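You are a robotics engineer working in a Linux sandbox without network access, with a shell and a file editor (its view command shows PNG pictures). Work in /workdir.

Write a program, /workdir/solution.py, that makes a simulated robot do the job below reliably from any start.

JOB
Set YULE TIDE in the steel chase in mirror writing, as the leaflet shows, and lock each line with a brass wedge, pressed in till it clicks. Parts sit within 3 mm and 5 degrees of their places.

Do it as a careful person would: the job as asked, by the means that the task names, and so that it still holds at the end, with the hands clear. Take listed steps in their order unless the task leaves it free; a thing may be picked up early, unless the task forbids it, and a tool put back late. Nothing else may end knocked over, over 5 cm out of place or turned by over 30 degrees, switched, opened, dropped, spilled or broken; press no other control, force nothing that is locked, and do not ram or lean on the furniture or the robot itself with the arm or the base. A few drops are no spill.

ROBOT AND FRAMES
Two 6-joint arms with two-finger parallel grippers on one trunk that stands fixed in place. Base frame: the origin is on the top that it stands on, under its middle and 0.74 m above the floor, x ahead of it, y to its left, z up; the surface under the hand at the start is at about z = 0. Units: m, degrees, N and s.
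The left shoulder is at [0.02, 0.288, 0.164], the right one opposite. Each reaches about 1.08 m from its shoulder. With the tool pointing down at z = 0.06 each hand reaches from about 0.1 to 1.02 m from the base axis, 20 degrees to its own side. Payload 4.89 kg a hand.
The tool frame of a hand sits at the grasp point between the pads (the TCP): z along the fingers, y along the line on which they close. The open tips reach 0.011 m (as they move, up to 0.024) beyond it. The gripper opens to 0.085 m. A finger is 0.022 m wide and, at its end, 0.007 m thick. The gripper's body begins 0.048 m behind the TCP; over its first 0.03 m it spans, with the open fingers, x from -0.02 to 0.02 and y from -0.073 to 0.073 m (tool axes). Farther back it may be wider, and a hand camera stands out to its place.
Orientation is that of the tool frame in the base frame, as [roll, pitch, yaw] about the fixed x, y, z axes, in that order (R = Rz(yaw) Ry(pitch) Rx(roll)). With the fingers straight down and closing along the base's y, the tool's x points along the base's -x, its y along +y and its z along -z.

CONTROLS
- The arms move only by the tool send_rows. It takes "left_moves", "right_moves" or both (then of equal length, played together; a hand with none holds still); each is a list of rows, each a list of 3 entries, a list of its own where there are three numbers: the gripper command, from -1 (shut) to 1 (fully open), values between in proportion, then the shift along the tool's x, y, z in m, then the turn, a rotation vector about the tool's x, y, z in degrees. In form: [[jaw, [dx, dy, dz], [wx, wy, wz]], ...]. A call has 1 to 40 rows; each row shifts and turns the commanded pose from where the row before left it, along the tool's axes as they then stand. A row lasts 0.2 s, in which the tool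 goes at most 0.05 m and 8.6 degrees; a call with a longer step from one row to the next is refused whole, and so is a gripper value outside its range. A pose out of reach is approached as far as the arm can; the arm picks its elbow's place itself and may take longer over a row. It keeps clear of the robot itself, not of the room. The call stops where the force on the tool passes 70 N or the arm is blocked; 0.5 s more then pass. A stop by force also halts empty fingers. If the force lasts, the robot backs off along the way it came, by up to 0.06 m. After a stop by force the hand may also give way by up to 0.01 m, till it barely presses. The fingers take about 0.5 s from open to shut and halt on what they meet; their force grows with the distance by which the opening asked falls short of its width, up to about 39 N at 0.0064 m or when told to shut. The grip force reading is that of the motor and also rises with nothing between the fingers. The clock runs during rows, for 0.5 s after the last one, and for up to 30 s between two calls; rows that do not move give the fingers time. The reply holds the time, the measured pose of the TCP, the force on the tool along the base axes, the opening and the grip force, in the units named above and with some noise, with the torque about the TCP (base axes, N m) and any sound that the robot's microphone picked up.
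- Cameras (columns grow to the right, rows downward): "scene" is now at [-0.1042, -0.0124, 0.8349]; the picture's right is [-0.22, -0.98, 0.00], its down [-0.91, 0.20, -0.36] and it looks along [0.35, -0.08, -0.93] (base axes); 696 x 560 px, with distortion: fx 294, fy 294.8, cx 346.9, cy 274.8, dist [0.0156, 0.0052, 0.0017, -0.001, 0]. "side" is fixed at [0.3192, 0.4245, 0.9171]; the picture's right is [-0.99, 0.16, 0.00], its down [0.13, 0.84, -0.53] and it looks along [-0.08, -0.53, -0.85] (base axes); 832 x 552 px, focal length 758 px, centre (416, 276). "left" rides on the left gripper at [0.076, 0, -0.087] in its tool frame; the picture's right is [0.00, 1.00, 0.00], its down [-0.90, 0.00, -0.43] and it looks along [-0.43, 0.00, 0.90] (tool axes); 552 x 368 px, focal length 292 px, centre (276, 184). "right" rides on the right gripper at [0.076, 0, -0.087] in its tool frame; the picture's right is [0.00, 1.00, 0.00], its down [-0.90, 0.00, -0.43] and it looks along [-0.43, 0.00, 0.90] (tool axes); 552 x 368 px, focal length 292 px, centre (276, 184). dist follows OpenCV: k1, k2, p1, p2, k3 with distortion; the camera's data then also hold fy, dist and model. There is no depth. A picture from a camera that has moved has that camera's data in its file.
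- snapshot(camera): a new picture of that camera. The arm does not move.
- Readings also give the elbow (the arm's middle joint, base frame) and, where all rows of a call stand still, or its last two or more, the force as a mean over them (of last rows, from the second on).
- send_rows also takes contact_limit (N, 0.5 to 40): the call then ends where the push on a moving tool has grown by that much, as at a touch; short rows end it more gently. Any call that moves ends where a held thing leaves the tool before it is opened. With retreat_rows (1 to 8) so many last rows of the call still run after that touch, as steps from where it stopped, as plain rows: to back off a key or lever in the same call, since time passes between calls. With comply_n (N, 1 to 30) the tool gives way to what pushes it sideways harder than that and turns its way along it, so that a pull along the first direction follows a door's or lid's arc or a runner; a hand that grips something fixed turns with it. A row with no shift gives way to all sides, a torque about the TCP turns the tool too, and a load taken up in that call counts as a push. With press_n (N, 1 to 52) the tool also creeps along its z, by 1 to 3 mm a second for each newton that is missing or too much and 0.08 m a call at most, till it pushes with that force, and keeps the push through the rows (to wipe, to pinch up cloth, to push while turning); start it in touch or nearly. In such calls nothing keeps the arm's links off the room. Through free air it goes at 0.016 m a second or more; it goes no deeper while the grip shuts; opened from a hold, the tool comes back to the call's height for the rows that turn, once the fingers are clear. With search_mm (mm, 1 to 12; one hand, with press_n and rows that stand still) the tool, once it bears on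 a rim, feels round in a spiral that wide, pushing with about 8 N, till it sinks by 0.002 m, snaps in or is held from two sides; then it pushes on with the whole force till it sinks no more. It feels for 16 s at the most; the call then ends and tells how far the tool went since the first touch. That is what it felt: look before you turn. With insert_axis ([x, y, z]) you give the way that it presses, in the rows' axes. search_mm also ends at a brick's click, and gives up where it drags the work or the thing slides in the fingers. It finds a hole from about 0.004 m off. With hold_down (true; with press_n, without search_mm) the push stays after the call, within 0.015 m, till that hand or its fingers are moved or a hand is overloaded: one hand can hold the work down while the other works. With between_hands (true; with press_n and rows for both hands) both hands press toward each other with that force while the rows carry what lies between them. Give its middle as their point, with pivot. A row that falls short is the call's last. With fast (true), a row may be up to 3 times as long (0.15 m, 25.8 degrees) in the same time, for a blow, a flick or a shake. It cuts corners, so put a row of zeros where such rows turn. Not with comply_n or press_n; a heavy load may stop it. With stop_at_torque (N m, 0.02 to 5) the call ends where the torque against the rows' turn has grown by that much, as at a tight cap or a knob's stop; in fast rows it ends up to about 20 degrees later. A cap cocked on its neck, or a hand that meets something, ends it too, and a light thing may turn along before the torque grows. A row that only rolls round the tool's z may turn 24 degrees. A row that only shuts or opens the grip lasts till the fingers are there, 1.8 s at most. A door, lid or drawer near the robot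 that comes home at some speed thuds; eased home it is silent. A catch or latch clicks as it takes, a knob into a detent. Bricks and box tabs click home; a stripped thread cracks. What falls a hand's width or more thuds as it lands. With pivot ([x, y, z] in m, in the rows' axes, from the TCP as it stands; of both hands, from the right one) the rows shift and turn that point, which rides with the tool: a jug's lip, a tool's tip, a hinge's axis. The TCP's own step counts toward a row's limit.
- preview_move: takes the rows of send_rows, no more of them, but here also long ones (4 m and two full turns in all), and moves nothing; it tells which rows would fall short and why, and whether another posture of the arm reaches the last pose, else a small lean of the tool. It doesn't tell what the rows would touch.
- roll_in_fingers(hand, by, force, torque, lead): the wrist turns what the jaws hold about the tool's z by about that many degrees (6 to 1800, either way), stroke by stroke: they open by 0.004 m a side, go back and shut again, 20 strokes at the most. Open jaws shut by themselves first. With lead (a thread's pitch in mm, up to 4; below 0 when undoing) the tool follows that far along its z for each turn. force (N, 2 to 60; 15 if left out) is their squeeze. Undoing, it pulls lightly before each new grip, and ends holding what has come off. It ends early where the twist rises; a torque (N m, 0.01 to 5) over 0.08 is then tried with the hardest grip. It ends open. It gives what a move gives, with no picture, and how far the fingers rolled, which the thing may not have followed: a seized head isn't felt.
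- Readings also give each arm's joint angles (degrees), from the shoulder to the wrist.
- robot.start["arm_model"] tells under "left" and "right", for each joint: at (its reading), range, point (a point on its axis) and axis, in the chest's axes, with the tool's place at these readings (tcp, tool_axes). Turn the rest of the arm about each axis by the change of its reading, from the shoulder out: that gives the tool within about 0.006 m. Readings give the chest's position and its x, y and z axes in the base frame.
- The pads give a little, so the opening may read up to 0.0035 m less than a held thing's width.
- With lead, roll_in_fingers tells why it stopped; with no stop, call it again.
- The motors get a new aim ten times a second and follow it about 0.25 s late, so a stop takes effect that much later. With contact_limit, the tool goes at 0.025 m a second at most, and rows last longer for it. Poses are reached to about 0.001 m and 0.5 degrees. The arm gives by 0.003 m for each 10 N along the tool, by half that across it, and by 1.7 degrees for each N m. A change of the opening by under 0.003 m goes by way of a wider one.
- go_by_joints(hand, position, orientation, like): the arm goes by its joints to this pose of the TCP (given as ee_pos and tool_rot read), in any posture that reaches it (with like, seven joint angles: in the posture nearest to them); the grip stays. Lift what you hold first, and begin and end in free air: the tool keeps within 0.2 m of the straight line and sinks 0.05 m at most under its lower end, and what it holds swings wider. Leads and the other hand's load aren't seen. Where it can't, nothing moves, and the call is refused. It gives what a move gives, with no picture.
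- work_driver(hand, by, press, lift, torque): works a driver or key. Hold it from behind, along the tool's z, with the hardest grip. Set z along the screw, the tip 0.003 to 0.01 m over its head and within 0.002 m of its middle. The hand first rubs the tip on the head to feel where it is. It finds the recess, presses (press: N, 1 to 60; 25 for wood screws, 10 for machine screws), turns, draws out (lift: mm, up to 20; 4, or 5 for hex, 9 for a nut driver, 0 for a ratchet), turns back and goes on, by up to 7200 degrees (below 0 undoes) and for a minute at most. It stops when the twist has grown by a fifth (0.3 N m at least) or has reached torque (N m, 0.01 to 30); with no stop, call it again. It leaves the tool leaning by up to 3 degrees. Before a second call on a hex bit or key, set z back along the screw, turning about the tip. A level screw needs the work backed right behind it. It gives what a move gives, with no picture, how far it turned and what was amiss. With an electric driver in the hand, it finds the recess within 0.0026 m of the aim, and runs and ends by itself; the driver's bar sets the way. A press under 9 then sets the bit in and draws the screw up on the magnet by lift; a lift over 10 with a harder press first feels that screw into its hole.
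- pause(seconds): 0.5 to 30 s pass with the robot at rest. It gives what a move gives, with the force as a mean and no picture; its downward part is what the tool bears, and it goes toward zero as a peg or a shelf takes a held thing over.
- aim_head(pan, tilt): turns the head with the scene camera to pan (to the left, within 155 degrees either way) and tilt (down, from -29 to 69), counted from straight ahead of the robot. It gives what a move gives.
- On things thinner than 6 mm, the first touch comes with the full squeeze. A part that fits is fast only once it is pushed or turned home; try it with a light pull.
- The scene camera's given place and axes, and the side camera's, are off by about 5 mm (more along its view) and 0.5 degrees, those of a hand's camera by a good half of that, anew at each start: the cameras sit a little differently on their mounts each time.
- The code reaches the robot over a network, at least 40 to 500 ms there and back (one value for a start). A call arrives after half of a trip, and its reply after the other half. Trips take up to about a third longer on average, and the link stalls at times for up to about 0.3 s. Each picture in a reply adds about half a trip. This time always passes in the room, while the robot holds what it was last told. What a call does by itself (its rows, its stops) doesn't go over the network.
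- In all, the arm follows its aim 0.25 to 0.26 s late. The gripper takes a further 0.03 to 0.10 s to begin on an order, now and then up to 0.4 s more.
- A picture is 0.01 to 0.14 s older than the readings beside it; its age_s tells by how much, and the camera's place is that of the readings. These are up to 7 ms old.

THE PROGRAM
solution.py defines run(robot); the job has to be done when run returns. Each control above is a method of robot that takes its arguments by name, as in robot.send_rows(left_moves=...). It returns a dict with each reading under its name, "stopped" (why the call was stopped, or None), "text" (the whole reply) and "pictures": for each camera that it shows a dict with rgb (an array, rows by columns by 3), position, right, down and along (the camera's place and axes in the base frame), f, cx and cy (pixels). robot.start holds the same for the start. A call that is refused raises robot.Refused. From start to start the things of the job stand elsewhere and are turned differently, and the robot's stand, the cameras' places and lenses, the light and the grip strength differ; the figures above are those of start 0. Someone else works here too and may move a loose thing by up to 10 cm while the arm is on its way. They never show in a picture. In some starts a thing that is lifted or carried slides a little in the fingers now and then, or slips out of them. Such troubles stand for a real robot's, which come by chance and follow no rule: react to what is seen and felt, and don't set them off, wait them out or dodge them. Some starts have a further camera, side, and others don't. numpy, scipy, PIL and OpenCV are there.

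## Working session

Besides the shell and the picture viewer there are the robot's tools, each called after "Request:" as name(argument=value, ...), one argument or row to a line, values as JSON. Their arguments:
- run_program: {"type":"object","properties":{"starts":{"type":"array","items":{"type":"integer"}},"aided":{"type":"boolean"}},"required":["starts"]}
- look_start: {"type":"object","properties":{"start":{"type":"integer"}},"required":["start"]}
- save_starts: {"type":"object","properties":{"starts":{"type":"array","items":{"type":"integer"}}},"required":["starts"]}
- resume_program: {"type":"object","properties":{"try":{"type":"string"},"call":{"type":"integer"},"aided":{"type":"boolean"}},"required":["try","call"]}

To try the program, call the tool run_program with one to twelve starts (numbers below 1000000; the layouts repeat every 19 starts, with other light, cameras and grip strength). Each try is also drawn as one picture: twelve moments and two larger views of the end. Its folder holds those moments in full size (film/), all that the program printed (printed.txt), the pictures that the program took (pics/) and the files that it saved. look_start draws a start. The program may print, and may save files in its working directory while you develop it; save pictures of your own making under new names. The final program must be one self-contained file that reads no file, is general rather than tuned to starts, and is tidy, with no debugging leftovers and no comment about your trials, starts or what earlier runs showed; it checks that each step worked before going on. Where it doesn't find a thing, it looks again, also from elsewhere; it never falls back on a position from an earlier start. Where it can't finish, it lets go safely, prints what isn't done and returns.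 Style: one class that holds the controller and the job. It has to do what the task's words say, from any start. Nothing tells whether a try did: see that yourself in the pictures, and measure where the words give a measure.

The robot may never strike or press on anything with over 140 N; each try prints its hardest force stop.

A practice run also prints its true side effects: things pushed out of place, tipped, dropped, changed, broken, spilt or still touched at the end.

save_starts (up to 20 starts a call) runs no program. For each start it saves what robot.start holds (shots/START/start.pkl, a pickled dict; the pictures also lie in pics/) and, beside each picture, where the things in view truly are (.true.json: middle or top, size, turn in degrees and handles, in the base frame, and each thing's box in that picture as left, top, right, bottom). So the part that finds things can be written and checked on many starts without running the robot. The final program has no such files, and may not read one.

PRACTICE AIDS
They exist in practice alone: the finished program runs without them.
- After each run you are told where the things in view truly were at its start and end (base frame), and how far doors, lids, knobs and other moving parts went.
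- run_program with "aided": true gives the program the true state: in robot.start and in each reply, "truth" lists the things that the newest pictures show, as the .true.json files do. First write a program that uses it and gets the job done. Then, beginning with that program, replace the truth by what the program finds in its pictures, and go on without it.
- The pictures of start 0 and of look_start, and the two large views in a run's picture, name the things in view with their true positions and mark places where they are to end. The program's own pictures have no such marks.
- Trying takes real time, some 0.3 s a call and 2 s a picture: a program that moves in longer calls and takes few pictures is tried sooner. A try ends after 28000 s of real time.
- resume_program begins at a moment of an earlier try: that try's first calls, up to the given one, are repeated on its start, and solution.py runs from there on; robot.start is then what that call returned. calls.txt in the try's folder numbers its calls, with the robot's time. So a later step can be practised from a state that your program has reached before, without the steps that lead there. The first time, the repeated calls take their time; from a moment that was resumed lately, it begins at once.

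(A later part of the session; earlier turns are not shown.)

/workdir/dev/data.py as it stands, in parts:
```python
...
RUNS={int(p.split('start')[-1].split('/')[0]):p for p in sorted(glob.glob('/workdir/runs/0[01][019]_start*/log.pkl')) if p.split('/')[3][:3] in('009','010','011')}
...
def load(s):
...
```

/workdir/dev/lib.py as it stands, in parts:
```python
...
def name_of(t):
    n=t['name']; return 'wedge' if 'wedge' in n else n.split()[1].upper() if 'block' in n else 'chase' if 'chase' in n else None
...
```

```bash
cd /workdir/dev; cat parts/50_room.py collect.py lib.py logged.py data.py
```

```text
# ---------------------------------------------------------------- the room

CELL = 0.003
MAP_X, MAP_Y = np.arange(-0.09, 0.87, CELL), np.arange(-0.78, 0.78, CELL)
MAP_POINTS = grid(MAP_X, MAP_Y, [0]).reshape(len(MAP_X), len(MAP_Y), 3)
LEVELS = np.arange(0.045, 0.275, 0.015)


def disc(radius):
    return cv2.getStructuringElement(cv2.MORPH_ELLIPSE, (2 * radius + 1,) * 2)


def without_specks(mask, least):
    _, labels, boxes, _ = cv2.connectedComponentsWithStats(mask.astype(np.uint8))
    return mask & (boxes[:, 4] > least)[labels]


def on_map(view, image, height):
    """An image of the view as it falls on the map at this height."""
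    plane = np.array([[0, CELL, MAP_X[0]], [CELL, 0, MAP_Y[0]], [0, 0, height], [0, 0, 1]])
    warp = view.lens @ inv(view.camera)[:3] @ plane
    ahead = np.add.outer(np.arange(len(MAP_X)) * warp[2, 1], np.arange(len(MAP_Y)) * warp[2, 0])
    return (ahead > 0.03 - warp[2, 2]) * cv2.warpPerspective(
        image.astype(np.float32), warp, ahead.shape[::-1], flags=cv2.INTER_LINEAR | cv2.WARP_INVERSE_MAP)


def map_room(views, chase):
    """The mat, how high other things may stand (all space counts as taken unless the table or
    the mat shows through it), and how much each spot looks like a small thing with corners."""
    free = np.zeros(LEVELS.shape + MAP_POINTS.shape[:2], bool)
    bare, green, corners, weight = np.zeros((4,) + free.shape[1:])
    for view in views:
        seen, eye = colours(view.rgb, view.gains), view.camera[:3, 3]
        ground = cv2.morphologyEx(seen.ground.astype(np.uint8), cv2.MORPH_CLOSE, disc(1))
        ground = without_specks(cv2.morphologyEx(ground, cv2.MORPH_OPEN, disc(2)) * view.clear > 0, 5000)
        for level, height in zip(free, LEVELS):
            level |= on_map(view, ground, height) > 0.9
        slant = np.linalg.norm(MAP_POINTS[..., :2] - eye[:2], axis=-1) / eye[2]
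        bare += (on_map(view, ground, 0) > 0.9) & (slant < 0.7)
        green += on_map(view, (seen.mat - 0.3) * view.clear, MAT_TOP)
        near_ground = cv2.morphologyEx(ground.astype(np.uint8), cv2.MORPH_CLOSE, disc(9)) * view.clear
        gx, gy = slopes(blur(seen.picture, 0.7))
        scale = cv2.erode(near_ground, disc(2)) / ((gx ** 2 + gy ** 2).sum(-1) + 0.03 ** 2)
        width = 0.007 * view.lens[0, 0] / eye[2]
        xx, xy, yy = (blur(g.sum(-1) * scale, width) for g in (gx * gx, gx * gy, gy * gy))
        trust = cv2.erode(near_ground, disc(3), borderValue=0) / eye[2] ** 2
        corners += on_map(view, (xx + yy - np.hypot(xx - yy, 2 * xy)) * width * trust, 0.022) * (slant < 1)
        weight += on_map(view, trust, 0.022) * (slant < 1)
    free[-1] = True
    beside_chase = box_distance(MAP_POINTS, chase, -SHAPES["chase"].half, SHAPES["chase"].half)
    taken = without_specks((bare == 0) & (beside_chase > 0.015), 100)
    taken = cv2.morphologyEx(taken.astype(np.uint8), cv2.MORPH_CLOSE, np.ones((15, 15)))
    (x, y), size, angle = cv2.minAreaRect(MAP_POINTS[without_specks(green > 0, 2000), :2].astype(np.float32))
    mat = SimpleNamespace(pose=shift([x, y, 0]) @ turn(Z, angle), half=np.r_[np.add(size, CELL) / 2, MAT_TOP])
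    return SimpleNamespace(mat=mat, heights=taken * LEVELS[free.argmax(0)],
                           corners=corners / (weight + 2) * (1 - taken) * (beside_chase > 0.002)
                           * (box_distance(MAP_POINTS, mat.pose, -mat.half, mat.half) < 0.22))


def find_parts(views, room, log=None):
    """Fits of all the blocks and wedges that show in the views."""
    corners, parts = room.corners.copy(), []
    for _ in range(45):
        smooth = blur(corners, 3.5)
        if smooth.max() < 0.7:
            break
        spot = MAP_POINTS[np.unravel_index(smooth.argmax(), smooth.shape)] + 0.02 * Z
        names, seen = [*LETTERS, WEDGE], patches(views, spot, 0.055, most=4)
        fits = recognise(spot, seen, room.mat, names, UPRIGHT)
        fit = max(fits, key=lambda fit: fit.merit)
        if fit.quality < 0.7 or fit.name == WEDGE:
            fits += recognise(spot, seen, room.mat, [WEDGE, "I", "L", "E", "U", "D"], FALLEN[:2])
        fits.sort(key=lambda fit: -fit.merit)
        fit = fits[0]
        log.append((spot, smooth.max(), fits))
        corners[np.linalg.norm(MAP_POINTS[..., :2] - spot[:2], axis=-1) < 0.015] = 0
        if fit.quality > 0.45:
            half = SHAPES[fit.name].half
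            corners[box_distance(MAP_POINTS + fit.pose[2, 3] * Z, fit.pose, -half, half) < 0.012] = 0
            parts.append(fit)
    return parts
import sys,pickle,time
for f in ('00_head','10_geometry','20_robot'): exec(open(f'/workdir/dev/parts/{f}.py').read())
np.set_printoptions(suppress=True,precision=4,linewidth=160)
class Col:
    def __init__(s,robot):
        s.robot=robot; s.last=robot.start; s.opening={h:OPEN for h in SIDE}; s.aim={h:s.tool(h) for h in SIDE}; s.log=[]; s.boxes=[]; s.things={}
        s.park={h:shift([0.42,0.33*SIDE[h],0.31])@pointing_down(0) for h in SIDE}; s.c=None
    def tool(s,h):
        T=shift(s.last[h+'_ee_pos']);T[:3,:3]=Rotation.from_euler('xyz',s.last[h+'_tool_rot'],degrees=True).as_matrix();return T
    def rows(s,h,poses):
        st=inv(np.concatenate([s.aim[h][None],poses[:-1]]))@poses
        return [[s.opening[h]/OPEN*2-1,d.tolist(),w.tolist()] for d,w in zip(st[:,:3,3],rotation_of(st))]
    def send(s,h,poses):
        for i in range(0,len(poses),40):
            P=poses[i:i+40]; s.last=s.robot.send_rows(**{h+'_moves':s.rows(h,P)})
            m=s.tool(h);a=P[-1];e=m[:3,3]-a[:3,3]
            if s.last['stopped'] or np.linalg.norm(e)>0.004: print('SHORT',h,e,len(s.robot.calls)-1); s.aim[h]=m; return np.linalg.norm(e)<0.015
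            s.aim[h]=shift(0.5*e)@a@turn(rotation_of(inv(a)@m),0.2)
        return True
    def margin(s,h,tools):
        rods,roll,ok=arm_shape(h,tools)
        B=hand_balls(s.opening[h])[::3]; B=np.vstack([B,hand_balls(OPEN)[-5:]])
        pts=place(tools,B[:,:3]); rad=B[:,3]
        arm=[(a[...,None,:]+(b-a)[...,None,:]*np.linspace(0,1,n)[:,None],np.full(n,r)) for (a,b,r),n in ((rods['forearm'],7),(rods['wrist'],4),(rods['neck'],3))]
        ap=np.concatenate([a for a,_ in arm],-2); ar=np.concatenate([r for _,r in arm])
        allp=np.concatenate([pts,ap],-2); allr=np.r_[rad,ar]
        m=[(rod_distance(pts,a,b)-rad-r).min(-1)-0.03 for a,b,r in (rods[k] for k in('base','shoulder','upper arm','forearm'))]
        m+=[(rod_distance(ap[...,7:,:],a,b)-ar[7:]-r).min(-1)-0.045 for a,b,r in (rods['base'],)]
        m+=[(rod_distance(allp,a,b)-allr-r).min(-1)-0.035 for a,b,r in arm_shape(OTHER[h],s.aim[OTHER[h]])[0].values()]
        m+=[(rod_distance(allp,np.array(a),np.array(b))-allr-r).min(-1)-0.015 for a,b,r in HEAD_POLE]
        env=allp[...,2]-0.045
        for T,lo,hi in s.boxes: env=np.minimum(env,box_distance(allp,T,np.array(lo),np.array(hi)))
        m.append((env-allr).min(-1)-0.012)
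        return np.where(ok,np.min(m,0),-1),roll
    def route(s,h,goal):
        a=s.aim[h]; top=max(a[2,3],goal[2,3])
        for hub in (False,True):
          for H in (None,top,top+0.05,max(top,0.2),max(top,0.31)):
            for lw in (False,True):
                if H is None:
                    if hub: continue
                    legs=[glide(a,goal,lw)]
                else:
                    u,v=shift(Z*(H-a[2,3]))@a,shift(Z*(H-goal[2,3]))@goal
                    mid=glide(u,v,lw); legs=[glide(a,u),mid,glide(v,goal)]
                    if hub:
                        m=mid[len(mid)//2].copy(); m=turn(swing(m[:3,2],-Z))@m; m[:3,3]=[0.36,(u[1,3]+v[1,3])/4,H]
                        legs[1]=np.concatenate([glide(u,m),glide(m,v)])
                P=np.concatenate([a[None]]+legs); mg,roll=s.margin(h,P)
                if mg.min()>=min(0,mg[0]-0.001) and np.abs(np.diff(roll)).max()<60: return legs
    def travel(s,h,goal):
        legs=s.route(h,goal)
        if legs is None: return False
        P=np.concatenate(legs); Q=P[np.unique(np.r_[np.arange(2,len(P),3),np.cumsum([len(l) for l in legs])-1])]
        t=s.robot.preview_move(**{h+'_moves':s.rows(h,Q)})['text']
        if 'every row is in reach' not in t: print('PREVIEW',h,len(s.robot.calls)-1); return False
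        for l in legs:
            if np.abs(l[-1]-s.aim[h]).max()>0.002 and not s.send(h,l): return False
        return True
    def use(s,h):
        o=OTHER[h]
        if np.linalg.norm(s.aim[o][:3,3]-s.park[o][:3,3])>0.01:
            if not s.travel(o,s.park[o]): print('cannot park',o)
    def snap(s,h,tag):
        r=s.robot.snapshot(camera=h); p=r['pictures'][h]
        for t in r['truth']:
            k=t['name']
            if k in('letter e block','brass wedge'):
                k=k+str(np.round(t['centre'][:2],2))
                if any(n.startswith(t['name']) and np.linalg.norm(np.array(u['centre'])-t['centre'])<0.01 for n,u in s.things.items()): continue
            s.things[k]=t
        s.log.append(dict(h=h,tag=tag,pic=p,pose=s.tool(h),truth=r['truth']))
    def look(s,h,eye,target,tag,yaw=None,pitches=(-25,-10,5,20)):
        s.use(h)
        G=grid(np.arange(-180,180,15),pitches); T=pointing_down(G[:,0],G[:,1]); T=shift(eye-(T@CAMERA)[:,:3,3])@T
        q=place(inv(T@CAMERA),np.array([target]))[:,0]; u,v=q[:,0]/q[:,2],q[:,1]/q[:,2]
        ok=(s.margin(h,T)[0]>0.002)&(np.abs(u)<0.45)&(v>-0.4)&(v<0.06)
        ref=s.aim[h] if yaw is None else pointing_down(yaw,-25)
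        cost=np.linalg.norm(rotation_of(inv(ref)@T),axis=1)/90+np.hypot(u,v+0.1)*(2 if yaw is None else 0.2)
        for i in [i for i in np.argsort(cost) if ok[i]][:3]:
            if s.travel(h,T[i]): s.snap(h,tag); return True
        return False
def run(robot):
    sys.path.insert(0,'/workdir/dev'); from logged import Logged; robot=Logged(robot)
    s=Col(robot); t0=time.time()
    for h in SIDE:
        a=s.aim[h]; s.send(h,glide(a,shift(Z*max(0,0.31-a[2,3]))@a))
    for h in SIDE: s.travel(h,s.park[h])
    for h in SIDE:
        s.look(h,np.array([0.28,0.12*SIDE[h],0.41]),[0.3,0.12*SIDE[h],0],'first',0)
    c=[np.array(s.things[n]['centre'])*[1,1,0]-d for n,d in (('steel type chase',[0,0,0]),('type project board',[0.045,0,0]),('letter f block',[0.05,-0.15,0]),('letter p block',[-0.04,0.15,0]),('letter v block',[0.13,-0.23,0])) if n in s.things][0]; s.c=c
    s.boxes=[(shift(c+[0.135,y,0]),[-0.125,-0.1,0],[0.125,0.1,0.052]) for y in(0.42,-0.42)]+[(shift(c+[0.135,y,0]),[-0.1,-0.08,0],[0.1,0.08,0.125]) for y in(0.42,-0.42)]
    s.boxes+=[(shift(c+[0.2,0,0])@turn(Y,25),[0,-0.26,-0.05],[0.2,0.27,0.3]),(shift(c),[0.43,-2,0],[2,2,2]),(shift(c),[-2,0.65,0],[2,2,2])]
    s.park={h:shift([0.42,c[1]+0.36*SIDE[h],0.31])@pointing_down(0) for h in SIDE}
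    for h in ('right','left'):
        k=SIDE[h]
        for x,y in ((0.27,0.14),(0.25,0.43),(0.02,0.43)):
            e=c+[x,y*k,0.41]; ok=s.look(h,e,c+[x*0.9,y*k*0.85,0],'high',0) or s.look(h,e+[0.08,0,0],c+[x*0.9+0.05,y*k*0.85,0],'high',0)
            if not ok: print('no view',h,x,y)
        for x,y in ((0.1,0.26),(-0.11,0.26),(-0.15,0.09),(0.12,0.09)):
            e=c+[x,y*k,0.29]
            if not (s.look(h,e,e*[1,1,0],'low',0) or s.look(h,e+[0.05,0,0],e*[1,1,0],'low',0)): print('no view',h,x,y)
        for yaw,back in ((-90,0.0),(0,0.11),(90,0.1)):
            d=np.array([np.cos(np.radians(yaw)),np.sin(np.radians(yaw)),0])
            T=pointing_down(yaw,-22 if back==0 else 10); T=shift(c+Z*(0.21 if back==0 else 0.19)-d*back-(T@CAMERA)[:3,3])@T
            if s.travel(h,T): s.snap(h,'cal')
            else: print('no cal',h,yaw)
    todo=[t for n,t in s.things.items() if 'wedge' in n or ('block' in n and (t['tilt']>5))]
    rest=[t for n,t in s.things.items() if 'block' in n and t not in todo]
    rng=np.random.default_rng(int(abs(s.last['clock'])*10)); todo+=[rest[i] for i in rng.permutation(len(rest))[:2]]
    for t in sorted(todo,key=lambda t:-t['centre'][1]):
        p=np.array(t['centre']); h='left' if p[1]>c[1] else 'right'; n=0
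        s.look(h,p+[0,0,0.18],p,('close',t['name'],tuple(p))) or s.look(h,p+[0.04,-0.02*SIDE[h],0.18],p,('close',t['name'],tuple(p)))
        for az in (180,60,-60):
            for d in (0,30,-30,55,-55):
                a=np.radians(az+d)
                if s.look(h,p+[0.11*np.cos(a),0.11*np.sin(a),0.15],p,('close',t['name'],tuple(p))): n+=1;break
    pickle.dump(dict(log=s.log,things=list(s.things.values()),c=c),open('log.pkl','wb'))
    robot.save(); print('pictures',len(s.log),'clock',s.last['clock'],'real',time.time()-t0)
import glob,sys,time
for _f in sorted(glob.glob('/workdir/dev/parts/[0-5]*.py')): exec(compile(open(_f).read(),_f,'exec'))
from data import load,RUNS
from geo import save
np.set_printoptions(suppress=True,precision=4,linewidth=170)
def body_balls(tools,own):
    B=[]
    for h,T in tools.items():
        hb=hand_balls(OPEN); B.append(np.column_stack([place(T,hb[:,:3]),hb[:,3]])[:-5 if h==own else None])
        for k,(a,b,r) in arm_shape(h,T)[0].items():
            if k!='hand': B.append(np.column_stack([np.linspace(a,b,12),np.full(12,r)]))
    for a,b,r in HEAD_POLE: B.append(np.column_stack([np.linspace(a,b,30),np.full(30,r)]))
    return np.vstack(B)
def views_of(D):
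    G={};V=[]
    for e in D['log']:
        G[e['h']]=G[e['h']] if e['h'] in G else white_balance(e['pic']['rgb'])
        v=make_view(e['pic'],G[e['h']],body_balls(e['tools'],e['h'])); v.hand=e['h']; v.kind=e['kind']; v.tag=e['tag']; v.truth=e['truth']; V.append(v)
    return V
def name_of(t):
    n=t['name']; return 'wedge' if 'wedge' in n else n.split()[1].upper() if 'block' in n else 'chase' if 'chase' in n else None
def draw(name,pose,p,sc=2,col=(255,0,255),im=None):
    im=cv2.resize(np.clip(p.rgb*p.view.gains*(0.6+0.4*p.clear[...,None]),0,255).astype(np.uint8),None,fx=sc,fy=sc,interpolation=cv2.INTER_CUBIC) if im is None else im
    if name is None: return im
    E=SHAPES[name].edges; L=inv(p.camera)@pose; eye=inv(L)[:3,3]
    for e in E:
        l,r=(eye-e[:3])@e[6:9]>0,(eye-e[:3])@e[9:12]>0
        if l!=r or (l and e[13]):
            q=place(L,np.array([e[:3]-e[3:6]/4,e[:3]+e[3:6]/4])); q=(q[:,:2]/q[:,2:]*p.focal+len(p.clear)/2+0.5)*sc-0.5
            cv2.line(im,*[tuple(int(a) for a in w*16) for w in q],col,1,cv2.LINE_AA,4)
    return im
import pickle
class Logged:
    """dev only: records every call"""
    def __init__(s,robot):
        s._r=robot; s.start=robot.start; s.Refused=robot.Refused; s.calls=[('start',{},{k:v for k,v in robot.start.items() if k!='pictures'})]
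    def __getattr__(s,n):
        f=getattr(s._r,n)
        def g(**kw):
            r=f(**kw); s.calls.append((n,kw,r if n=='snapshot' else {k:v for k,v in r.items() if k!='pictures'})); return r
        return g
    def save(s): pickle.dump(s.calls,open('calls.pkl','wb'))
import pickle,glob,numpy as np,os
from scipy.spatial.transform import Rotation
RUNS={int(p.split('start')[-1].split('/')[0]):p for p in sorted(glob.glob('/workdir/runs/0[01][019]_start*/log.pkl')) if p.split('/')[3][:3] in('009','010','011')}
def tool(r,h):
    T=np.eye(4);T[:3,3]=r[h+'_ee_pos'];T[:3,:3]=Rotation.from_euler('xyz',r[h+'_tool_rot'],degrees=True).as_matrix();return T
def load(s):
    D=pickle.load(open(RUNS[s],'rb'))
    if 'c' not in D: D['c']=np.array([0.27,-0.045,0])
    f=RUNS[s].replace('log.pkl','calls.pkl')
    if os.path.exists(f):
        i=0
        for n,kw,r in pickle.load(open(f,'rb')):
            if 'left_ee_pos' in r: last=r
            if n=='snapshot': D['log'][i]['tools']={h:tool(last,h) for h in('left','right')}; i+=1
    else:
        for e in D['log']: e['tools']={e['h']:e['pose']}
    for e in D['log']: e['kind']=e['tag'] if isinstance(e['tag'],str) else e['tag'][0]
    return D
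```

```bash
cd /workdir/dev; cat t10.py t15.py t17.py e1.py base.py geo.py all.sh; ls /workdir/runs /workdir/tmp | head -150
```

```text
from lib import *
import pickle
out={}
for s in RUNS:
    D=load(s); V=views_of(D); t0=time.time()
    f=find_chase(V[:2]); t1=time.time()
    pose,mounts,r,S=calibrate([v for v in V if v.kind in('cal','first','low')],f.pose)
    n=len(S)*8
    print(s,'q%.2f'%f.quality,((f.pose[:2,3]-D['c'][:2])*1e3).round(1),'cal',((pose[:2,3]-D['c'][:2])*1e3).round(2),'%.2f'%(rotation_of(pose)[2]+90),len(S),'rms%.2f max%.2f'%(0.3*r.fun[:n].std(),0.3*abs(r.fun[:n]).max()),r.x[3:].round(1),'q%.2f'%np.mean([x[2].quality for x in S]),'%.1f %.1f'%(t1-t0,time.time()-t1))
    out[s]=(pose,mounts)
pickle.dump(out,open('../tmp/cal.pkl','wb'))
from lib import *
import pickle
CAL=pickle.load(open('../tmp/cal.pkl','rb'))
def tilt(p): return np.degrees(np.arccos(np.clip(p[2,2],-1,1)))
for s in map(int,sys.argv[1:]):
    D=load(s); V=[v for v in views_of(D) if v.kind!='close']; t0=time.time()
    for v in V: v.camera=v.camera@CAL[s][1][v.hand]
    R=map_room(V,CAL[s][0]); log=[]; parts=find_parts(V,R,log)
    pickle.dump((R,parts,log),open(f'../tmp/room{s}.pkl','wb'))
    T=[t for t in D['things'] if name_of(t) not in(None,'chase')]; P=np.array([t['centre'] for t in T]); hit=set()
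    print('==',s,'%.0f s'%(time.time()-t0),len(log),((R.mat.pose[:2,3]-D['c'][:2]-[0.045,0])*1e3).round(1),R.mat.half)
    for spot,st,fits in log:
        f=fits[0]; d=np.linalg.norm(P-f.pose[:3,3],axis=1); i=d.argmin(); t=T[i]
        alt=next((g for g in fits if g.name!=f.name),f)
        dy=(np.degrees(np.arctan2(f.pose[1,0],f.pose[0,0]))-t['yaw']+180)%360-180
        if f.name in('I',WEDGE): dy=(dy+90)%180-90
        if d[i]<0.015: hit.add(i)
        good=d[i]<0.004 and f.name==name_of(t) and abs(tilt(f.pose)-t['tilt'])<5 and (abs(dy)<3 or t['tilt']>5)
        if not good or f.quality<0.58 or alt.merit>0.9*f.merit:
            if d[i]<0.015: print(' ','ok ' if good else 'BAD',name_of(t),t['tilt'],'->',f.name,'%.0f d%.1f dy%.1f st%.1f q%.2f m%.0f alt %s %.0f'%(tilt(f.pose),d[i]*1e3,dy,st,f.quality,f.merit*1e3,alt.name,alt.merit*1e3))
            elif f.quality>0.4: print('  false',f.name,f.pose[:3,3].round(3),'st%.1f q%.2f m%.0f'%(st,f.quality,f.merit*1e3))
    for i,t in enumerate(T):
        if i not in hit: print('  MISSED',name_of(t),t['tilt'],t['centre'])
from lib import *
import pickle
CAL=pickle.load(open('../tmp/cal.pkl','rb'))
def tilt(p): return np.degrees(np.arccos(np.clip(p[2,2],-1,1)))
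for s in map(int,sys.argv[1:]):
    D=load(s); V=[v for v in views_of(D) if v.kind=='close']
    for v in V: v.camera=v.camera@CAL[s][1][v.hand]
    R=pickle.load(open(f'../tmp/room{s}.pkl','rb'))[0]
    for tag in dict.fromkeys(v.tag for v in V):
        W=[v for v in V if v.tag==tag]; c=np.array(tag[2])
        t=min([t for t in W[-1].truth if 'size' in t],key=lambda t:np.linalg.norm(t['centre']-c)); n=name_of(t)
        if n!=WEDGE and t['tilt']<5: continue
        spot=np.r_[c[:2]+[0.003,-0.002],0.02]; seen=patches(W,spot,0.05)
        if n==WEDGE: fits=recognise(spot,seen,R.mat,[WEDGE],UPRIGHT+[FALLEN[0],FALLEN[2]])
        else: fits=recognise(spot,seen,R.mat,LETTERS,UPRIGHT)+recognise(spot,seen,R.mat,LETTERS,FALLEN[:2])
        fits.sort(key=lambda f:-f.merit); f=fits[0]
        flip=refine(f.name,(f.pose@turn(X,180))[None],seen,LYING_FLAT)
        alt=next((g for g in fits if g.name!=f.name or g.pose[:3,2]@f.pose[:3,2]<0.8),f)
        d=np.linalg.norm(f.pose[:3,3]-t['centre'])*1e3; dy=(np.degrees(np.arctan2(f.pose[1,0],f.pose[0,0]))-t['yaw']+90)%180-90
        good=d<2.2 and f.name==n and abs(tilt(f.pose)-t['tilt'])<3 and (abs(dy)<2 or t['tilt']>5)
        if not good or t['tilt']>5 or alt.merit>0.85*f.merit: print(s,'ok ' if good else 'BAD',n,t['tilt'],len(seen),'-> %s %.0f d%.1f q%.2f m%.0f alt %s %.0f %.0f flip %.0f'%(f.name,tilt(f.pose),d,f.quality,f.merit*1e3,alt.name,tilt(alt.pose),alt.merit*1e3,flip.merit*1e3))
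exec(open('/workdir/dev/collect.py').read().split('def run(')[0])
def run(robot):
    s=Col(robot)
    def rel(h,goal,still=0):
        s.aim[h]=s.tool(h); rows=s.rows(h,glide(s.aim[h],goal)); rows+=[[1,[0,0,0],[0,0,0]]]*still
        s.last=robot.send_rows(**{h+'_moves':rows})
    def err(h,goal):
        m=s.tool(h); return '%s %s'%(((m[:3,3]-goal[:3,3])*1e3).round(1),rotation_of(m@inv(goal)).round(2))
    for h in SIDE:
        a=s.aim[h]; s.send(h,glide(a,shift(Z*max(0,0.31-a[2,3]))@a))
    for h in SIDE: s.travel(h,s.park[h])
    h='right'
    for p,yaw in (([0.3,-0.05,0.15],90),([0.25,0.0,0.12],-80),([0.35,-0.15,0.2],0)):
        g=shift(p)@pointing_down(yaw); rel(h,g); print('moved',err(h,g),list(s.last.get('pictures',{})))
        for i in range(3): s.last=robot.pause(seconds=0.5); print('  pause',err(h,g))
        for i in range(3): rel(h,g,2); print('  fix',err(h,g))
        g=shift([0,0,-0.04])@g; rel(h,g,2); print('  down',err(h,g))
        s.last=robot.pause(seconds=2); print('  pause',err(h,g))
import numpy as np, time, os, pickle
from scipy.spatial.transform import Rotation as Rot
np.set_printoptions(suppress=True, precision=4, linewidth=160)
def down(yaw, pitch=0):
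    return (Rot.from_euler('z', yaw, degrees=True)*Rot.from_euler('y', -pitch, degrees=True)).as_matrix() @ np.diag([-1., 1, -1])
CAM=np.array([0.076,0,-0.087]); AL=np.array([-0.43,0,0.903])
def look(target, dist, yaw, pitch):
    R=down(yaw,pitch)
    return np.array(target)-R@(CAM+AL*dist), R
class C:
    def __init__(s, robot):
        s.r = robot; s.last = robot.start; s.jaw = {'left': 1, 'right': 1}; s.log=[]; s.verbose=True; s.cmd={h:s.pose(h) for h in s.jaw}
    def pose(s, h):
        return np.array(s.last[h+'_ee_pos']), Rot.from_euler('xyz', s.last[h+'_tool_rot'], degrees=True).as_matrix()
    def rows(s, h, path, step=0.045):
        p, R = s.cmd[h]; rows = []
        for q, Q in path:
            q = np.array(q, float)
            w = Rot.from_matrix(R.T @ Q).as_rotvec()
            n = int(max(1, np.ceil(np.linalg.norm(q-p)/step), np.ceil(np.degrees(np.linalg.norm(w))/8)))
            d = (q-p)/n
            for i in range(n):
                rows.append([s.jaw[h], (R.T@d).tolist(), np.degrees(w/n).tolist()])
                R = R @ Rot.from_rotvec(w/n).as_matrix()
            p = q
        return rows
    def send(s,h,rows,**kw):
        s.last = s.r.send_rows(**{h+'_moves': rows}, **kw)
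        p,R=s.cmd[h]
        for j,d,w in rows:
            p=p+R@d; R=R@Rot.from_rotvec(w,degrees=True).as_matrix()
        s.cmd[h]=(p,R)
        m,Q=s.pose(h)
        g=1 if s.last['stopped'] or np.linalg.norm(p-m)>0.002 else 0.5
        s.cmd[h]=(p+g*(m-p),R@Rot.from_rotvec(0.5*Rot.from_matrix(R.T@Q).as_rotvec()).as_matrix())
        return s.last
    def go(s, h, *path, step=0.045, still=0, **kw):
        rows = s.rows(h, path, step)+[[s.jaw[h],[0,0,0],[0,0,0]]]*still
        for i in range(0, len(rows), 40):
            s.send(h,rows[i:i+40],**kw)
            if s.last['stopped']: break
        p, R = s.pose(h)
        if s.verbose: print(h, 'err', np.round((p-path[-1][0])*1000, 1), np.round(np.degrees(Rot.from_matrix(R@path[-1][1].T).as_rotvec()), 2), s.last['stopped'], s.last['clock'], s.last[h+'_wrist_force'])
    def snap(s, h, tag=''):
        r = s.r.snapshot(camera=h)
        s.log.append(dict(h=h,tag=tag,pic=r['pictures'][h],pose=s.pose(h) if h in s.jaw else None,truth=r.get('truth'),last={k:v for k,v in s.last.items() if k not in('pictures','truth','text','arm_model')}))
        return r
    def save(s): pickle.dump(s.log,open('log.pkl','wb'))

    def grip(s,h,w,n=1):
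        s.jaw[h]=max(-1,w/0.085*2-1); s.send(h,[[s.jaw[h],[0,0,0],[0,0,0]]]*n); print('grip',w,s.last[h+'_gripper_width'],s.last[h+'_grasp_force'],s.last[h+'_wrist_force'],s.last[h+'_ft_torque'],s.last['clock'])
    def extra(s):
        print('   >>',[l for l in s.last['text'].split('\n') if not any(l.startswith(x) for x in ('left_','right_','chest','head','clock'))])
    def st(s,h): print('   st',s.last[h+'_ee_pos'],s.last[h+'_tool_rot'],s.last[h+'_wrist_force'],s.last[h+'_ft_torque'],s.last[h+'_gripper_width'],s.last['clock'])
def thing(r,name,near=None):
    T=r['truth']; T=T['things'] if isinstance(T,dict) else T
    c=[t for t in T if t['name']==name]
    if near is not None: c.sort(key=lambda t:np.linalg.norm(np.array(t['centre'][:2])-near[:2]))
    return c[0]
import numpy as np, cv2, pickle
from scipy.spatial.transform import Rotation as Rot
np.set_printoptions(suppress=True, precision=4, linewidth=160)
def camRt(pic,corr=None):
    R=np.column_stack([pic['right'],pic['down'],pic['along']]); U,_,Vt=np.linalg.svd(R); R=U@Vt
    t=np.array(pic['position'],float)
    if corr is not None:
        t=t+R@corr[:3]; R=R@Rot.from_rotvec(corr[3:6]).as_matrix()
    return R,t
def proj(pic,P,corr=None):
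    R,t=camRt(pic,corr); q=(P-t)@R
    f=pic['f']*(1+corr[6]) if corr is not None and len(corr)>6 else pic['f']
    return np.stack([q[...,0]/q[...,2]*f+pic['cx']-.5,q[...,1]/q[...,2]*f+pic['cy']-.5],-1)
def rect(pic,c,u,v,half,res,corr=None):
    a=np.arange(-half[0],half[0],res)+res/2;b=np.arange(-half[1],half[1],res)+res/2
    P=np.array(c)+a[None,:,None]*np.array(u)+b[:,None,None]*np.array(v)
    uv=proj(pic,P,corr).astype(np.float32)
    return cv2.remap(pic['rgb'],uv[...,0],uv[...,1],cv2.INTER_CUBIC)
def save(fn,ims,cols):
    ims=list(ims)
    H=max(i.shape[0] for i in ims);W=max(i.shape[1] for i in ims)
    ims=[cv2.copyMakeBorder(i if i.ndim==3 else np.dstack([i]*3),0,H-i.shape[0],0,W-i.shape[1],0) for i in ims]
    while len(ims)%cols: ims.append(ims[0]*0)
    cv2.imwrite(fn,np.vstack([np.hstack(ims[i:i+cols]) for i in range(0,len(ims),cols)])[...,::-1])
#!/bin/bash
# usage: all.sh script.py starts...
f=$1; shift; A=(); B=(); i=0
for s in "$@"; do if ((i++%2)); then B+=($s); else A+=($s); fi; done
export OMP_NUM_THREADS=1 OPENBLAS_NUM_THREADS=1 OPENCV_FOR_THREADS_NUM=1
python $f "${A[@]}" > ../tmp/o1.txt 2>&1 & python $f "${B[@]}" > ../tmp/o2.txt 2>&1; wait; cat ../tmp/o1.txt ../tmp/o2.txt
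/workdir/runs:
002_start0
003_start0
004_start0
005_start0
006_start14
007_start14
008_start14
009_start0
009_start4
010_start1
010_start2
010_start3
010_start4
010_start5
010_start6
010_start7
010_start8
010_start9
011_start10
011_start11
011_start12
011_start13
011_start14
011_start15
011_start16
011_start17
011_start18
011_start20
011_start25
011_start27
012_start14
012_start20

/workdir/tmp:
a.png
cal.pkl
corr0.npy
glyph_im.pkl
o1.txt
o2.txt
pvS.pkl
room0.pkl
room1.pkl
room10.pkl
room11.pkl
room12.pkl
room13.pkl
room14.pkl
room15.pkl
room16.pkl
room17.pkl
room18.pkl
room2.pkl
room20.pkl
room25.pkl
room27.pkl
room3.pkl
room4.pkl
room5.pkl
room6.pkl
room7.pkl
room8.pkl
room9.pkl
side0.png
side1.png
```

View /workdir/start0/pics/000_scene.png

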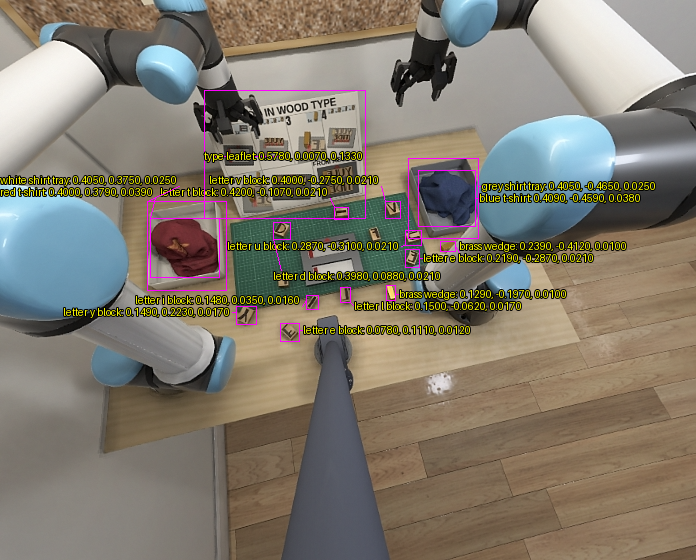

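View /workdir/start0/pics/000_side.png

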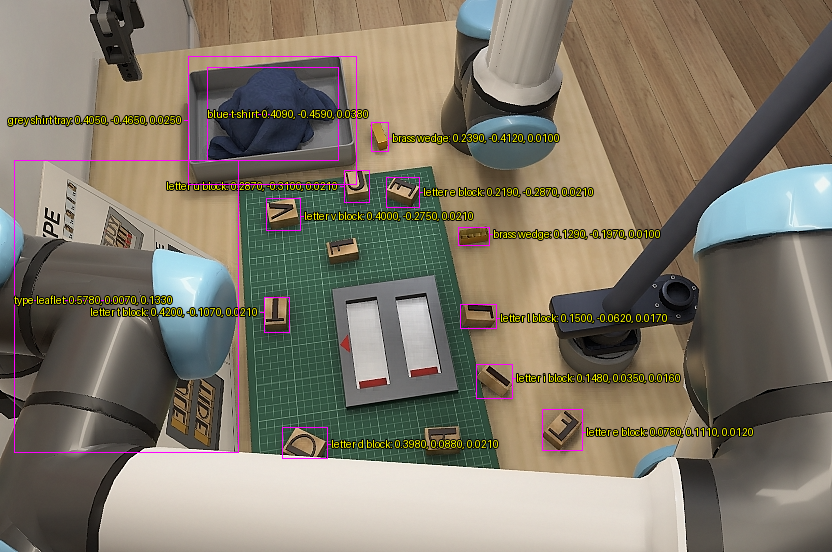

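```bash
cd /workdir/dev; cat > t18.py <<'EOF'
from lib import *
for s in sorted(RUNS):
    D=load(s)
    T=[t for t in D['things'] if name_of(t) not in(None,'chase')]
    print(s,D['c'][:2].round(3),' '.join('%s(%.0f,%.0f%s)'%(name_of(t)[0],t['centre'][0]*1e3,t['centre'][1]*1e3,'' if t['tilt']<5 else ' t%d'%t['tilt']) for t in sorted(T,key=name_of)))
D=load(0); print(D['things'][0]); print([t for t in D['things'] if 'wedge' in t['name']][0])
EOF
python t18.py; cat /workdir/runs/008_start14/printed.txt | head -60
```

```text
0 [ 0.27  -0.045] D(398,88) E(219,-287) E(78,111) F(320,-195) I(148,35 t22) L(150,-62 t16) P(230,105) T(420,-107) U(287,-310) V(400,-275) Y(149,223 t14) w(239,-412) w(129,-197)
1 [0.32  0.105] D(184,192) E(290,-22) E(464,145) F(370,-45) I(328,215) L(225,346) P(280,255) T(152,7) U(127,-86) V(450,-125) Y(443,52) w(282,-131) w(200,78 t16)
2 [0.32  0.005] D(240,387) E(472,179) E(346,193) F(370,-145) I(195,176 t90) L(358,266) P(280,155) T(279,-264) U(432,-60) V(450,-225) Y(150,-42) w(486,-13) w(243,-187)
3 [0.32  0.005] D(411,201) E(482,12) E(559,265) F(370,-145) I(202,138 t19) L(294,293) P(280,155) T(183,-110) U(467,-88) V(450,-225) Y(206,263 t28) w(210,20 t25) w(269,-271)
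4 [0.22  0.005] D(422,280 t19) E(374,89) E(356,177) F(270,-145) I(107,41 t21) L(116,-17) P(180,155) T(94,-201) U(161,-123) V(350,-225) Y(244,228) w(106,-105) w(325,-304 t90)
5 [0.32  0.055] D(435,146) E(273,-271) E(246,374) F(370,-95) I(439,63) L(183,177 t90) P(280,205) T(303,-66) U(225,-187) V(450,-175) Y(182,126) w(496,-19) w(179,4)
6 [0.32  0.055] D(455,213) E(488,58) E(462,269) F(370,-95) I(216,32) L(182,132) P(280,205) T(126,-153) U(126,-81) V(450,-175) Y(503,332) w(427,64) w(335,-171)
7 [0.32  0.005] D(424,184) E(496,25) E(188,262 t90) F(370,-145) I(332,214) L(203,29 t17) P(280,155) T(189,162 t19) U(275,-369) V(450,-225) Y(268,208) w(352,-258) w(184,-100)
8 [ 0.32  -0.095] D(203,151 t16) E(428,-225) E(392,146) F(370,-245) I(468,143) L(197,-167) P(280,55) T(207,53 t20) U(240,-314) V(450,-325) Y(434,-50) w(444,-130) w(217,-409 t90)
9 [ 0.27  -0.045] D(432,120) E(415,-195) E(167,122) F(320,-195) I(151,213) L(153,-17 t16) P(230,105) T(142,-174) U(410,-140) V(400,-275) Y(434,-28) w(159,-268 t24) w(309,-352 t90)
10 [0.32  0.005] D(334,256) E(314,-200) E(365,193) F(370,-145) I(445,254) L(453,150) P(280,155) T(184,-19) U(237,-254) V(450,-225) Y(202,142 t16) w(488,-15) w(160,-304)
11 [ 0.27  -0.045] D(320,78) E(135,-136) E(238,246) F(320,-195) I(453,230) L(373,200) P(230,105) T(421,-41) U(197,-360 t12) V(400,-275) Y(394,53) w(249,-206) w(129,-263)
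12 [0.27  0.005] D(451,282) E(372,-281) E(375,279) F(320,-145) I(140,49) L(178,276) P(230,155) T(112,-85) U(306,-268) V(400,-225) Y(437,86) w(330,129) w(432,-76)
13 [ 0.32  -0.095] D(179,-7) E(445,-185) E(456,-10) F(370,-245) I(483,108) L(429,-105) P(280,55) T(207,-226 t29) U(463,-274) V(450,-325) Y(276,236) w(195,-161 t90) w(282,-222)
14 [0.32  0.005] D(274,267) E(467,-88) E(220,148) F(370,-145) I(343,291) L(410,145) P(280,155) T(479,94) U(152,-204) V(450,-225) Y(349,172) w(247,-233) w(223,-140)
15 [0.32  0.005] D(202,2 t21) E(355,-212) E(240,219) E(352,-253) F(370,-145) I(369,228) L(489,281) P(280,155) T(276,-231) U(437,-60) V(450,-225) Y(240,277) w(247,-288) w(431,4)
16 [0.27  0.005] D(232,317 t13) E(277,-206) E(136,117) F(320,-145) I(414,57) L(166,258) P(230,155) T(88,17) U(289,-274) V(400,-225) Y(335,251) w(142,-76) w(146,-136 t90)
17 [ 0.27  -0.045] D(385,-33) E(335,-328) E(387,170) F(320,-195) I(287,215) L(78,71) P(230,105) T(431,40) U(198,-304) V(400,-275) Y(115,159) w(448,-134) w(237,-192)
18 [ 0.27  -0.095] D(309,33) E(403,-181) E(414,175) F(320,-245) I(255,121) L(135,121 t90) P(230,55) T(211,-398 t22) U(94,-284) V(400,-325) Y(434,-72) w(210,-296) w(131,-105)
20 [0.32  0.105] D(184,192) E(290,-22) E(464,145) F(370,-45) I(328,215) L(225,346) P(280,255) T(152,7) U(127,-86) V(450,-125) Y(443,52) w(282,-131) w(200,78 t16)
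25 [0.32  0.055] D(455,213) E(488,58) E(462,269) F(370,-95) I(216,32) L(182,132) P(280,205) T(126,-153) U(126,-81) V(450,-175) Y(503,332) w(427,64) w(335,-171)
27 [ 0.32  -0.095] D(203,151 t16) E(428,-225) E(392,146) F(370,-245) I(468,143) L(197,-167) P(280,55) T(207,53 t20) U(240,-314) V(450,-325) Y(434,-50) w(444,-130) w(217,-409 t90)
{'name': 'letter y block', 'centre': [0.149, 0.223, 0.017], 'size': [0.032, 0.042, 0.023], 'yaw': 54.0, 'tilt': 14, 'foot_top_z': [0.0, 0.035]}
{'name': 'brass wedge', 'centre': [0.239, -0.412, 0.01], 'size': [0.016, 0.042, 0.019], 'yaw': -171.0, 'tilt': 0, 'foot_top_z': [0.0, 0.019]}
grip 0.056 [0.6198, -0.0817, 0.2647] [-180.0, 0.0, -180.0] [-0.3, 0.8, -0.5] [0.0, 0.02, 0.01] 0.0565 1.1 [] 
grip 0 [0.2455, -0.2326, 0.0427] [-180.0, 0.1, 127.1] [-0.4, -0.2, 0.2] [0.03, -0.01, 0.01] 0.0417 7.3 [] 
over [0.3548, 0.063, 0.0611] [180.0, 0.2, 89.9] [-0.4, -0.2, -0.4] [-0.02, 0.02, 0.02] 0.0417 12.6 [] 
touch [0.3552, 0.0629, 0.0527] [180.0, 0.2, 89.9] [-0.5, -0.4, -1.6] [0.03, 0.0, -0.02] 0.0417 14.2 []  the force on the tool changed
grip 0.052 [0.3552, 0.0629, 0.0525] [180.0, 0.2, 89.9] [-0.5, -0.1, 0.0] [0.0, 0.03, -0.01] 0.0518 15.3 [] 
up [0.3538, 0.063, 0.0843] [179.9, 0.1, 89.9] [-0.1, 0.1, -0.3] [-0.02, -0.02, 0.0] 0.0518 16.1 [] 
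{'name': 'brass wedge', 'centre': [0.354, 0.062, 0.023], 'size': [0.016, 0.042, 0.019], 'yaw': -90.0, 'tilt': 0, 'foot_top_z': [0.013, 0.032]}
grip 0 [0.3539, 0.063, 0.0838] [180.0, 0.2, 89.9] [0.5, 0.6, -0.3] [0.0, 0.0, -0.01] 0.0 17.5 [] 
touch [0.3559, 0.0674, 0.0559] [-179.7, -0.4, 89.9] [0.3, 0.3, 0.3] [0.01, -0.03, 0.03] 0.0 21.5 ['heard: snap'] : the force on the tool change
4 [0.3561, 0.0674, 0.055] [-179.7, -0.4, 89.8] [-1.0, -0.8, 5.3] [-0.08, 0.03, -0.01] 0.0 22.9 [] 
6 [0.3561, 0.0674, 0.055] [-179.7, -0.4, 89.8] [-0.5, -0.8, 4.5] [-0.08, 0.04, -0.02] 0.0 24.3 [] 
8 [0.3561, 0.0675, 0.055] [-179.7, -0.3, 89.8] [-0.9, -1.4, 7.7] [-0.11, -0.01, -0.01] 0.0 25.8 [] 
10 [0.3561, 0.0675, 0.055] [-179.7, -0.3, 89.8] [-2.1, -1.8, 9.7] [-0.17, 0.07, 0.0] 0.0 27.2 [] 
12 [0.3561, 0.0676, 0.0549] [-179.9, -0.1, 89.9] [-3.1, -2.7, 12.4] [-0.15, 0.03, 0.02] 0.0 28.6 [] 
15 [0.356, 0.0676, 0.0549] [179.9, -0.1, 89.9] [-0.9, -3.7, 14.1] [-0.18, 0.07, 0.0] 0.0 30.0 [] 
20 [0.3561, 0.0677, 0.0549] [180.0, -0.1, 89.9] [-3.2, -4.2, 20.1] [-0.19, 0.08, 0.0] 0.0 31.4 [] 
30 [0.3561, 0.0678, 0.0548] [179.8, 0.0, 89.9] [-4.2, -7.5, 31.2] [-0.34, 0.09, 0.0] 0.0 32.9 [] 
up [0.3543, 0.0667, 0.0718] [-179.8, -0.5, 89.9] [0.5, 0.5, 0.0] [-0.02, -0.01, -0.02] 0.0 33.7 [] 
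{'name': 'brass wedge', 'centre': [0.354, 0.063, 0.022], 'size': [0.016, 0.042, 0.019], 'yaw': -90.0, 'tilt': 0, 'foot_top_z': [0.012, 0.031]}
grip 0.056 [0.3544, 0.0668, 0.0718] [-179.8, -0.5, 89.9] [0.3, 0.7, -0.2] [0.01, -0.05, -0.01] 0.0555 35.1 [] 
grip 0 [0.3548, 0.0632, 0.048] [-179.8, 0.1, 90.4] [-2.8, 0.3, -0.3] [-0.02, 0.05, -0.01] 0.0415 39.0 ['heard: pop'] 
pull [0.3544, 0.0627, 0.0493] [-179.9, 0.0, 90.4] [0.5, 1.0, 0.8] [0.01, 0.03, -0.02] 0.0415 40.5 [] 
pull [0.3544, 0.0629, 0.0515] [-179.9, 0.1, 90.4] [-0.7, 0.8, -1.6] [0.0, 0.04, 0.02] 0.0415 41.9 [] 
pull [0.3543, 0.0628, 0.0541] [-179.9, 0.1, 90.4] [0.5, 0.2, -1.3] [-0.01, -0.01, 0.01] 0.0415 43.3 [] 
pull [0.3542, 0.063, 0.0561] [-179.9, 0.1, 90.4] [0.1, 0.7, -1.7] [0.0, 0.01, -0.01] 0.0415 44.8 [] 
pull [0.3542, 0.0628, 0.0575] [-179.9, 0.1, 90.4] [-0.7, -0.7, -0.8] [0.01, -0.01, -0.02] 0.0415 46.2 [] 
pull [0.3542, 0.0629, 0.0592] [-179.9, 0.1, 90.4] [0.0, -0.2, -1.4] [-0.01, 0.0, 0.0] 0.0415 47.6 [] 
pull [0.3541, 0.0628, 0.0607] [-179.9, 0.1, 90.4] [-0.2, 0.1, -0.8] [0.02, 0.01, 0.01] 0.0415 49.0 [] 
pull [0.354, 0.0627, 0.0625] [-179.9, 0.1, 90.4] [0.3, 0.0, -1.9] [-0.01, -0.01, -0.02] 0.0415 50.5 [] 
touch [0.3547, 0.0635, 0.0513] [-179.9, 0.1, 90.4] [-1.6, 0.8, -1.2] [0.01, 0.03, -0.02] 0.0415 52.8 []  the force on the tool changed
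grip 0.052 [0.3547, 0.0634, 0.0516] [-179.9, 0.1, 90.4] [-0.5, -0.4, 1.1] [0.01, -0.01, -0.01] 0.0521 53.8 [] 
up [0.3541, 0.0612, 0.0929] [-180.0, 0.0, 90.4] [0.0, 0.4, -0.5] [-0.06, 0.0, 0.02] 0.0521 54.6 [] 
grip 0 [0.3541, 0.0612, 0.0927] [-179.9, 0.1, 90.4] [-0.9, -0.1, -0.1] [0.02, -0.01, 0.02] 0.0 56.2 [] 
touch [0.3542, 0.0685, 0.0554] [-179.9, 0.1, 89.9] [0.2, 0.2, -0.7] [0.02, -0.02, -0.01] 0.0 60.2 ['heard: snap'] : the force on the tool change
20 [0.3544, 0.0688, 0.0549] [180.0, 0.1, 89.9] [-3.9, -3.9, 19.4] [-0.16, 0.1, -0.01] 0.0 61.7 [] 
up [0.3551, 0.0679, 0.0765] [180.0, 0.0, 89.9] [-0.3, 0.4, -0.3] [0.01, -0.02, 0.01] 0.0 62.5 [] 
{'name': 'brass wedge', 'centre': [0.354, 0.063, 0.022], 'size': [0.016, 0.042, 0.019], 'yaw': -90.0, 'tilt': 0, 'foot_top_z': [0.012, 0.031]}
grip 0.056 [0.355, 0.0679, 0.0764] [-179.9, 0.0, 89.9] [0.1, 0.2, -1.3] [0.03, 0.02, -0.05] 0.0556 63.9 [] 
grip 0 [0.2245, -0.1413, 0.0426] [180.0, 0.1, 161.3] [0.8, 1.1, -1.0] [0.0, 0.0, 0.0] 0.0417 70.1 [] 
over [0.2847, 0.0572, 0.0607] [-180.0, 0.0, 89.9] [0.3, -0.2, -2.0] [0.0, 0.0, 0.0] 0.0417 75.5 [] 
touch [0.2844, 0.0583, 0.0551] [-180.0, -0.1, 89.9] [-0.1, 0.2, -0.7] [0.03, 0.02, -0.01] 0.0417 77.1 []  the force on the tool changed
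search [0.286, 0.0559, 0.0458] [179.9, 0.2, 90.7] [-0.1, 0.7, 0.4] [-0.04, 0.0, -0.01] 0.0417 80.2 ['heard: snap']  it sank and bears again, or i
grip 0.052 [0.286, 0.0559, 0.0458] [179.9, 0.2, 90.7] [0.0, 0.0, -0.1] [0.05, 0.03, 0.02] 0.0518 81.2 [] 
up [0.2872, 0.0537, 0.0747] [179.8, 0.1, 90.7] [-0.5, -0.2, -1.2] [0.01, 0.01, -0.02] 0.0518 82.1 [] 
{'name': 'brass wedge', 'centre': [0.286, 0.058, 0.022], 'size': [0.016, 0.042, 0.019], 'yaw': -89.0, 'tilt': 0, 'foot_top_z': [0.012, 0.031]}
grip 0 [0.2871, 0.0542, 0.0751] [179.8, 0.2, 90.7] [0.4, -1.0, 0.3] [0.05, -0.01, 0.03] 0.0 83.5 [] 
touch [0.2856, 0.0639, 0.0549] [179.8, 0.2, 90.2] [-0.4, -0.1, 0.9] [-0.01, 0.03, -0.01] 0.0 87.7 [] : the force on the tool change
20 [0.2858, 0.0643, 0.0548] [179.8, 0.1, 90.2] [-2.8, -1.5, 19.7] [-0.12, 0.07, -0.03] 0.0 89.1 [] 
up [0.285, 0.0625, 0.077] [179.8, 0.2, 90.2] [-0.6, -0.2, -0.4] [-0.01, -0.02, -0.03] 0.0 90.1 [] 
{'name': 'brass wedge', 'centre': [0.286, 0.058, 0.022], 'size': [0.016, 0.042, 0.019], 'yaw': -89.0, 'tilt': 0, 'foot_top_z': [0.012, 0.031]}
grip 0.056 [0.2849, 0.0626, 0.0769] [179.9, 0.2, 90.2] [0.5, 0.5, 0.1] [0.01, -0.03, -0.03] 0.0564 91.5 [] 
grip 0 [0.286, 0.0575, 0.0479] [179.8, -0.3, 90.3] [-0.6, 0.6, 0.1] [-0.02, -0.04, 0.02] 0.0416 95.1 [] 
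pull [0.286, 0.0575, 0.0479] [179.8, -0.3, 90.3] [1.1, 0.9, -6.2] [-0.02, -0.04, 0.02] 0.0416 96.5 [] 
pull [0.2864, 0.0573, 0.051] [179.9, -0.3, 90.3] [-2.5, 0.8, -0.3] [0.03, 0.04, -0.04] 0.0416 98.0 ['heard: pop'] 
grip 0.085 [0.4204, -0.0297, 0.0452] [-179.9, -0.2, -179.8] [-0.3, -0.2, -0.1] [0.01, 0.02, -0.03] 0.0852 106.5 [] 
{'name': 'brass wedge', 'centre': [0.42, -0.03, 0.019], 'size': [0.016, 0.042, 0.019], 'yaw': 1.0, 'tilt': 0, 'foot_top_z': [0.009, 0.028]}
```

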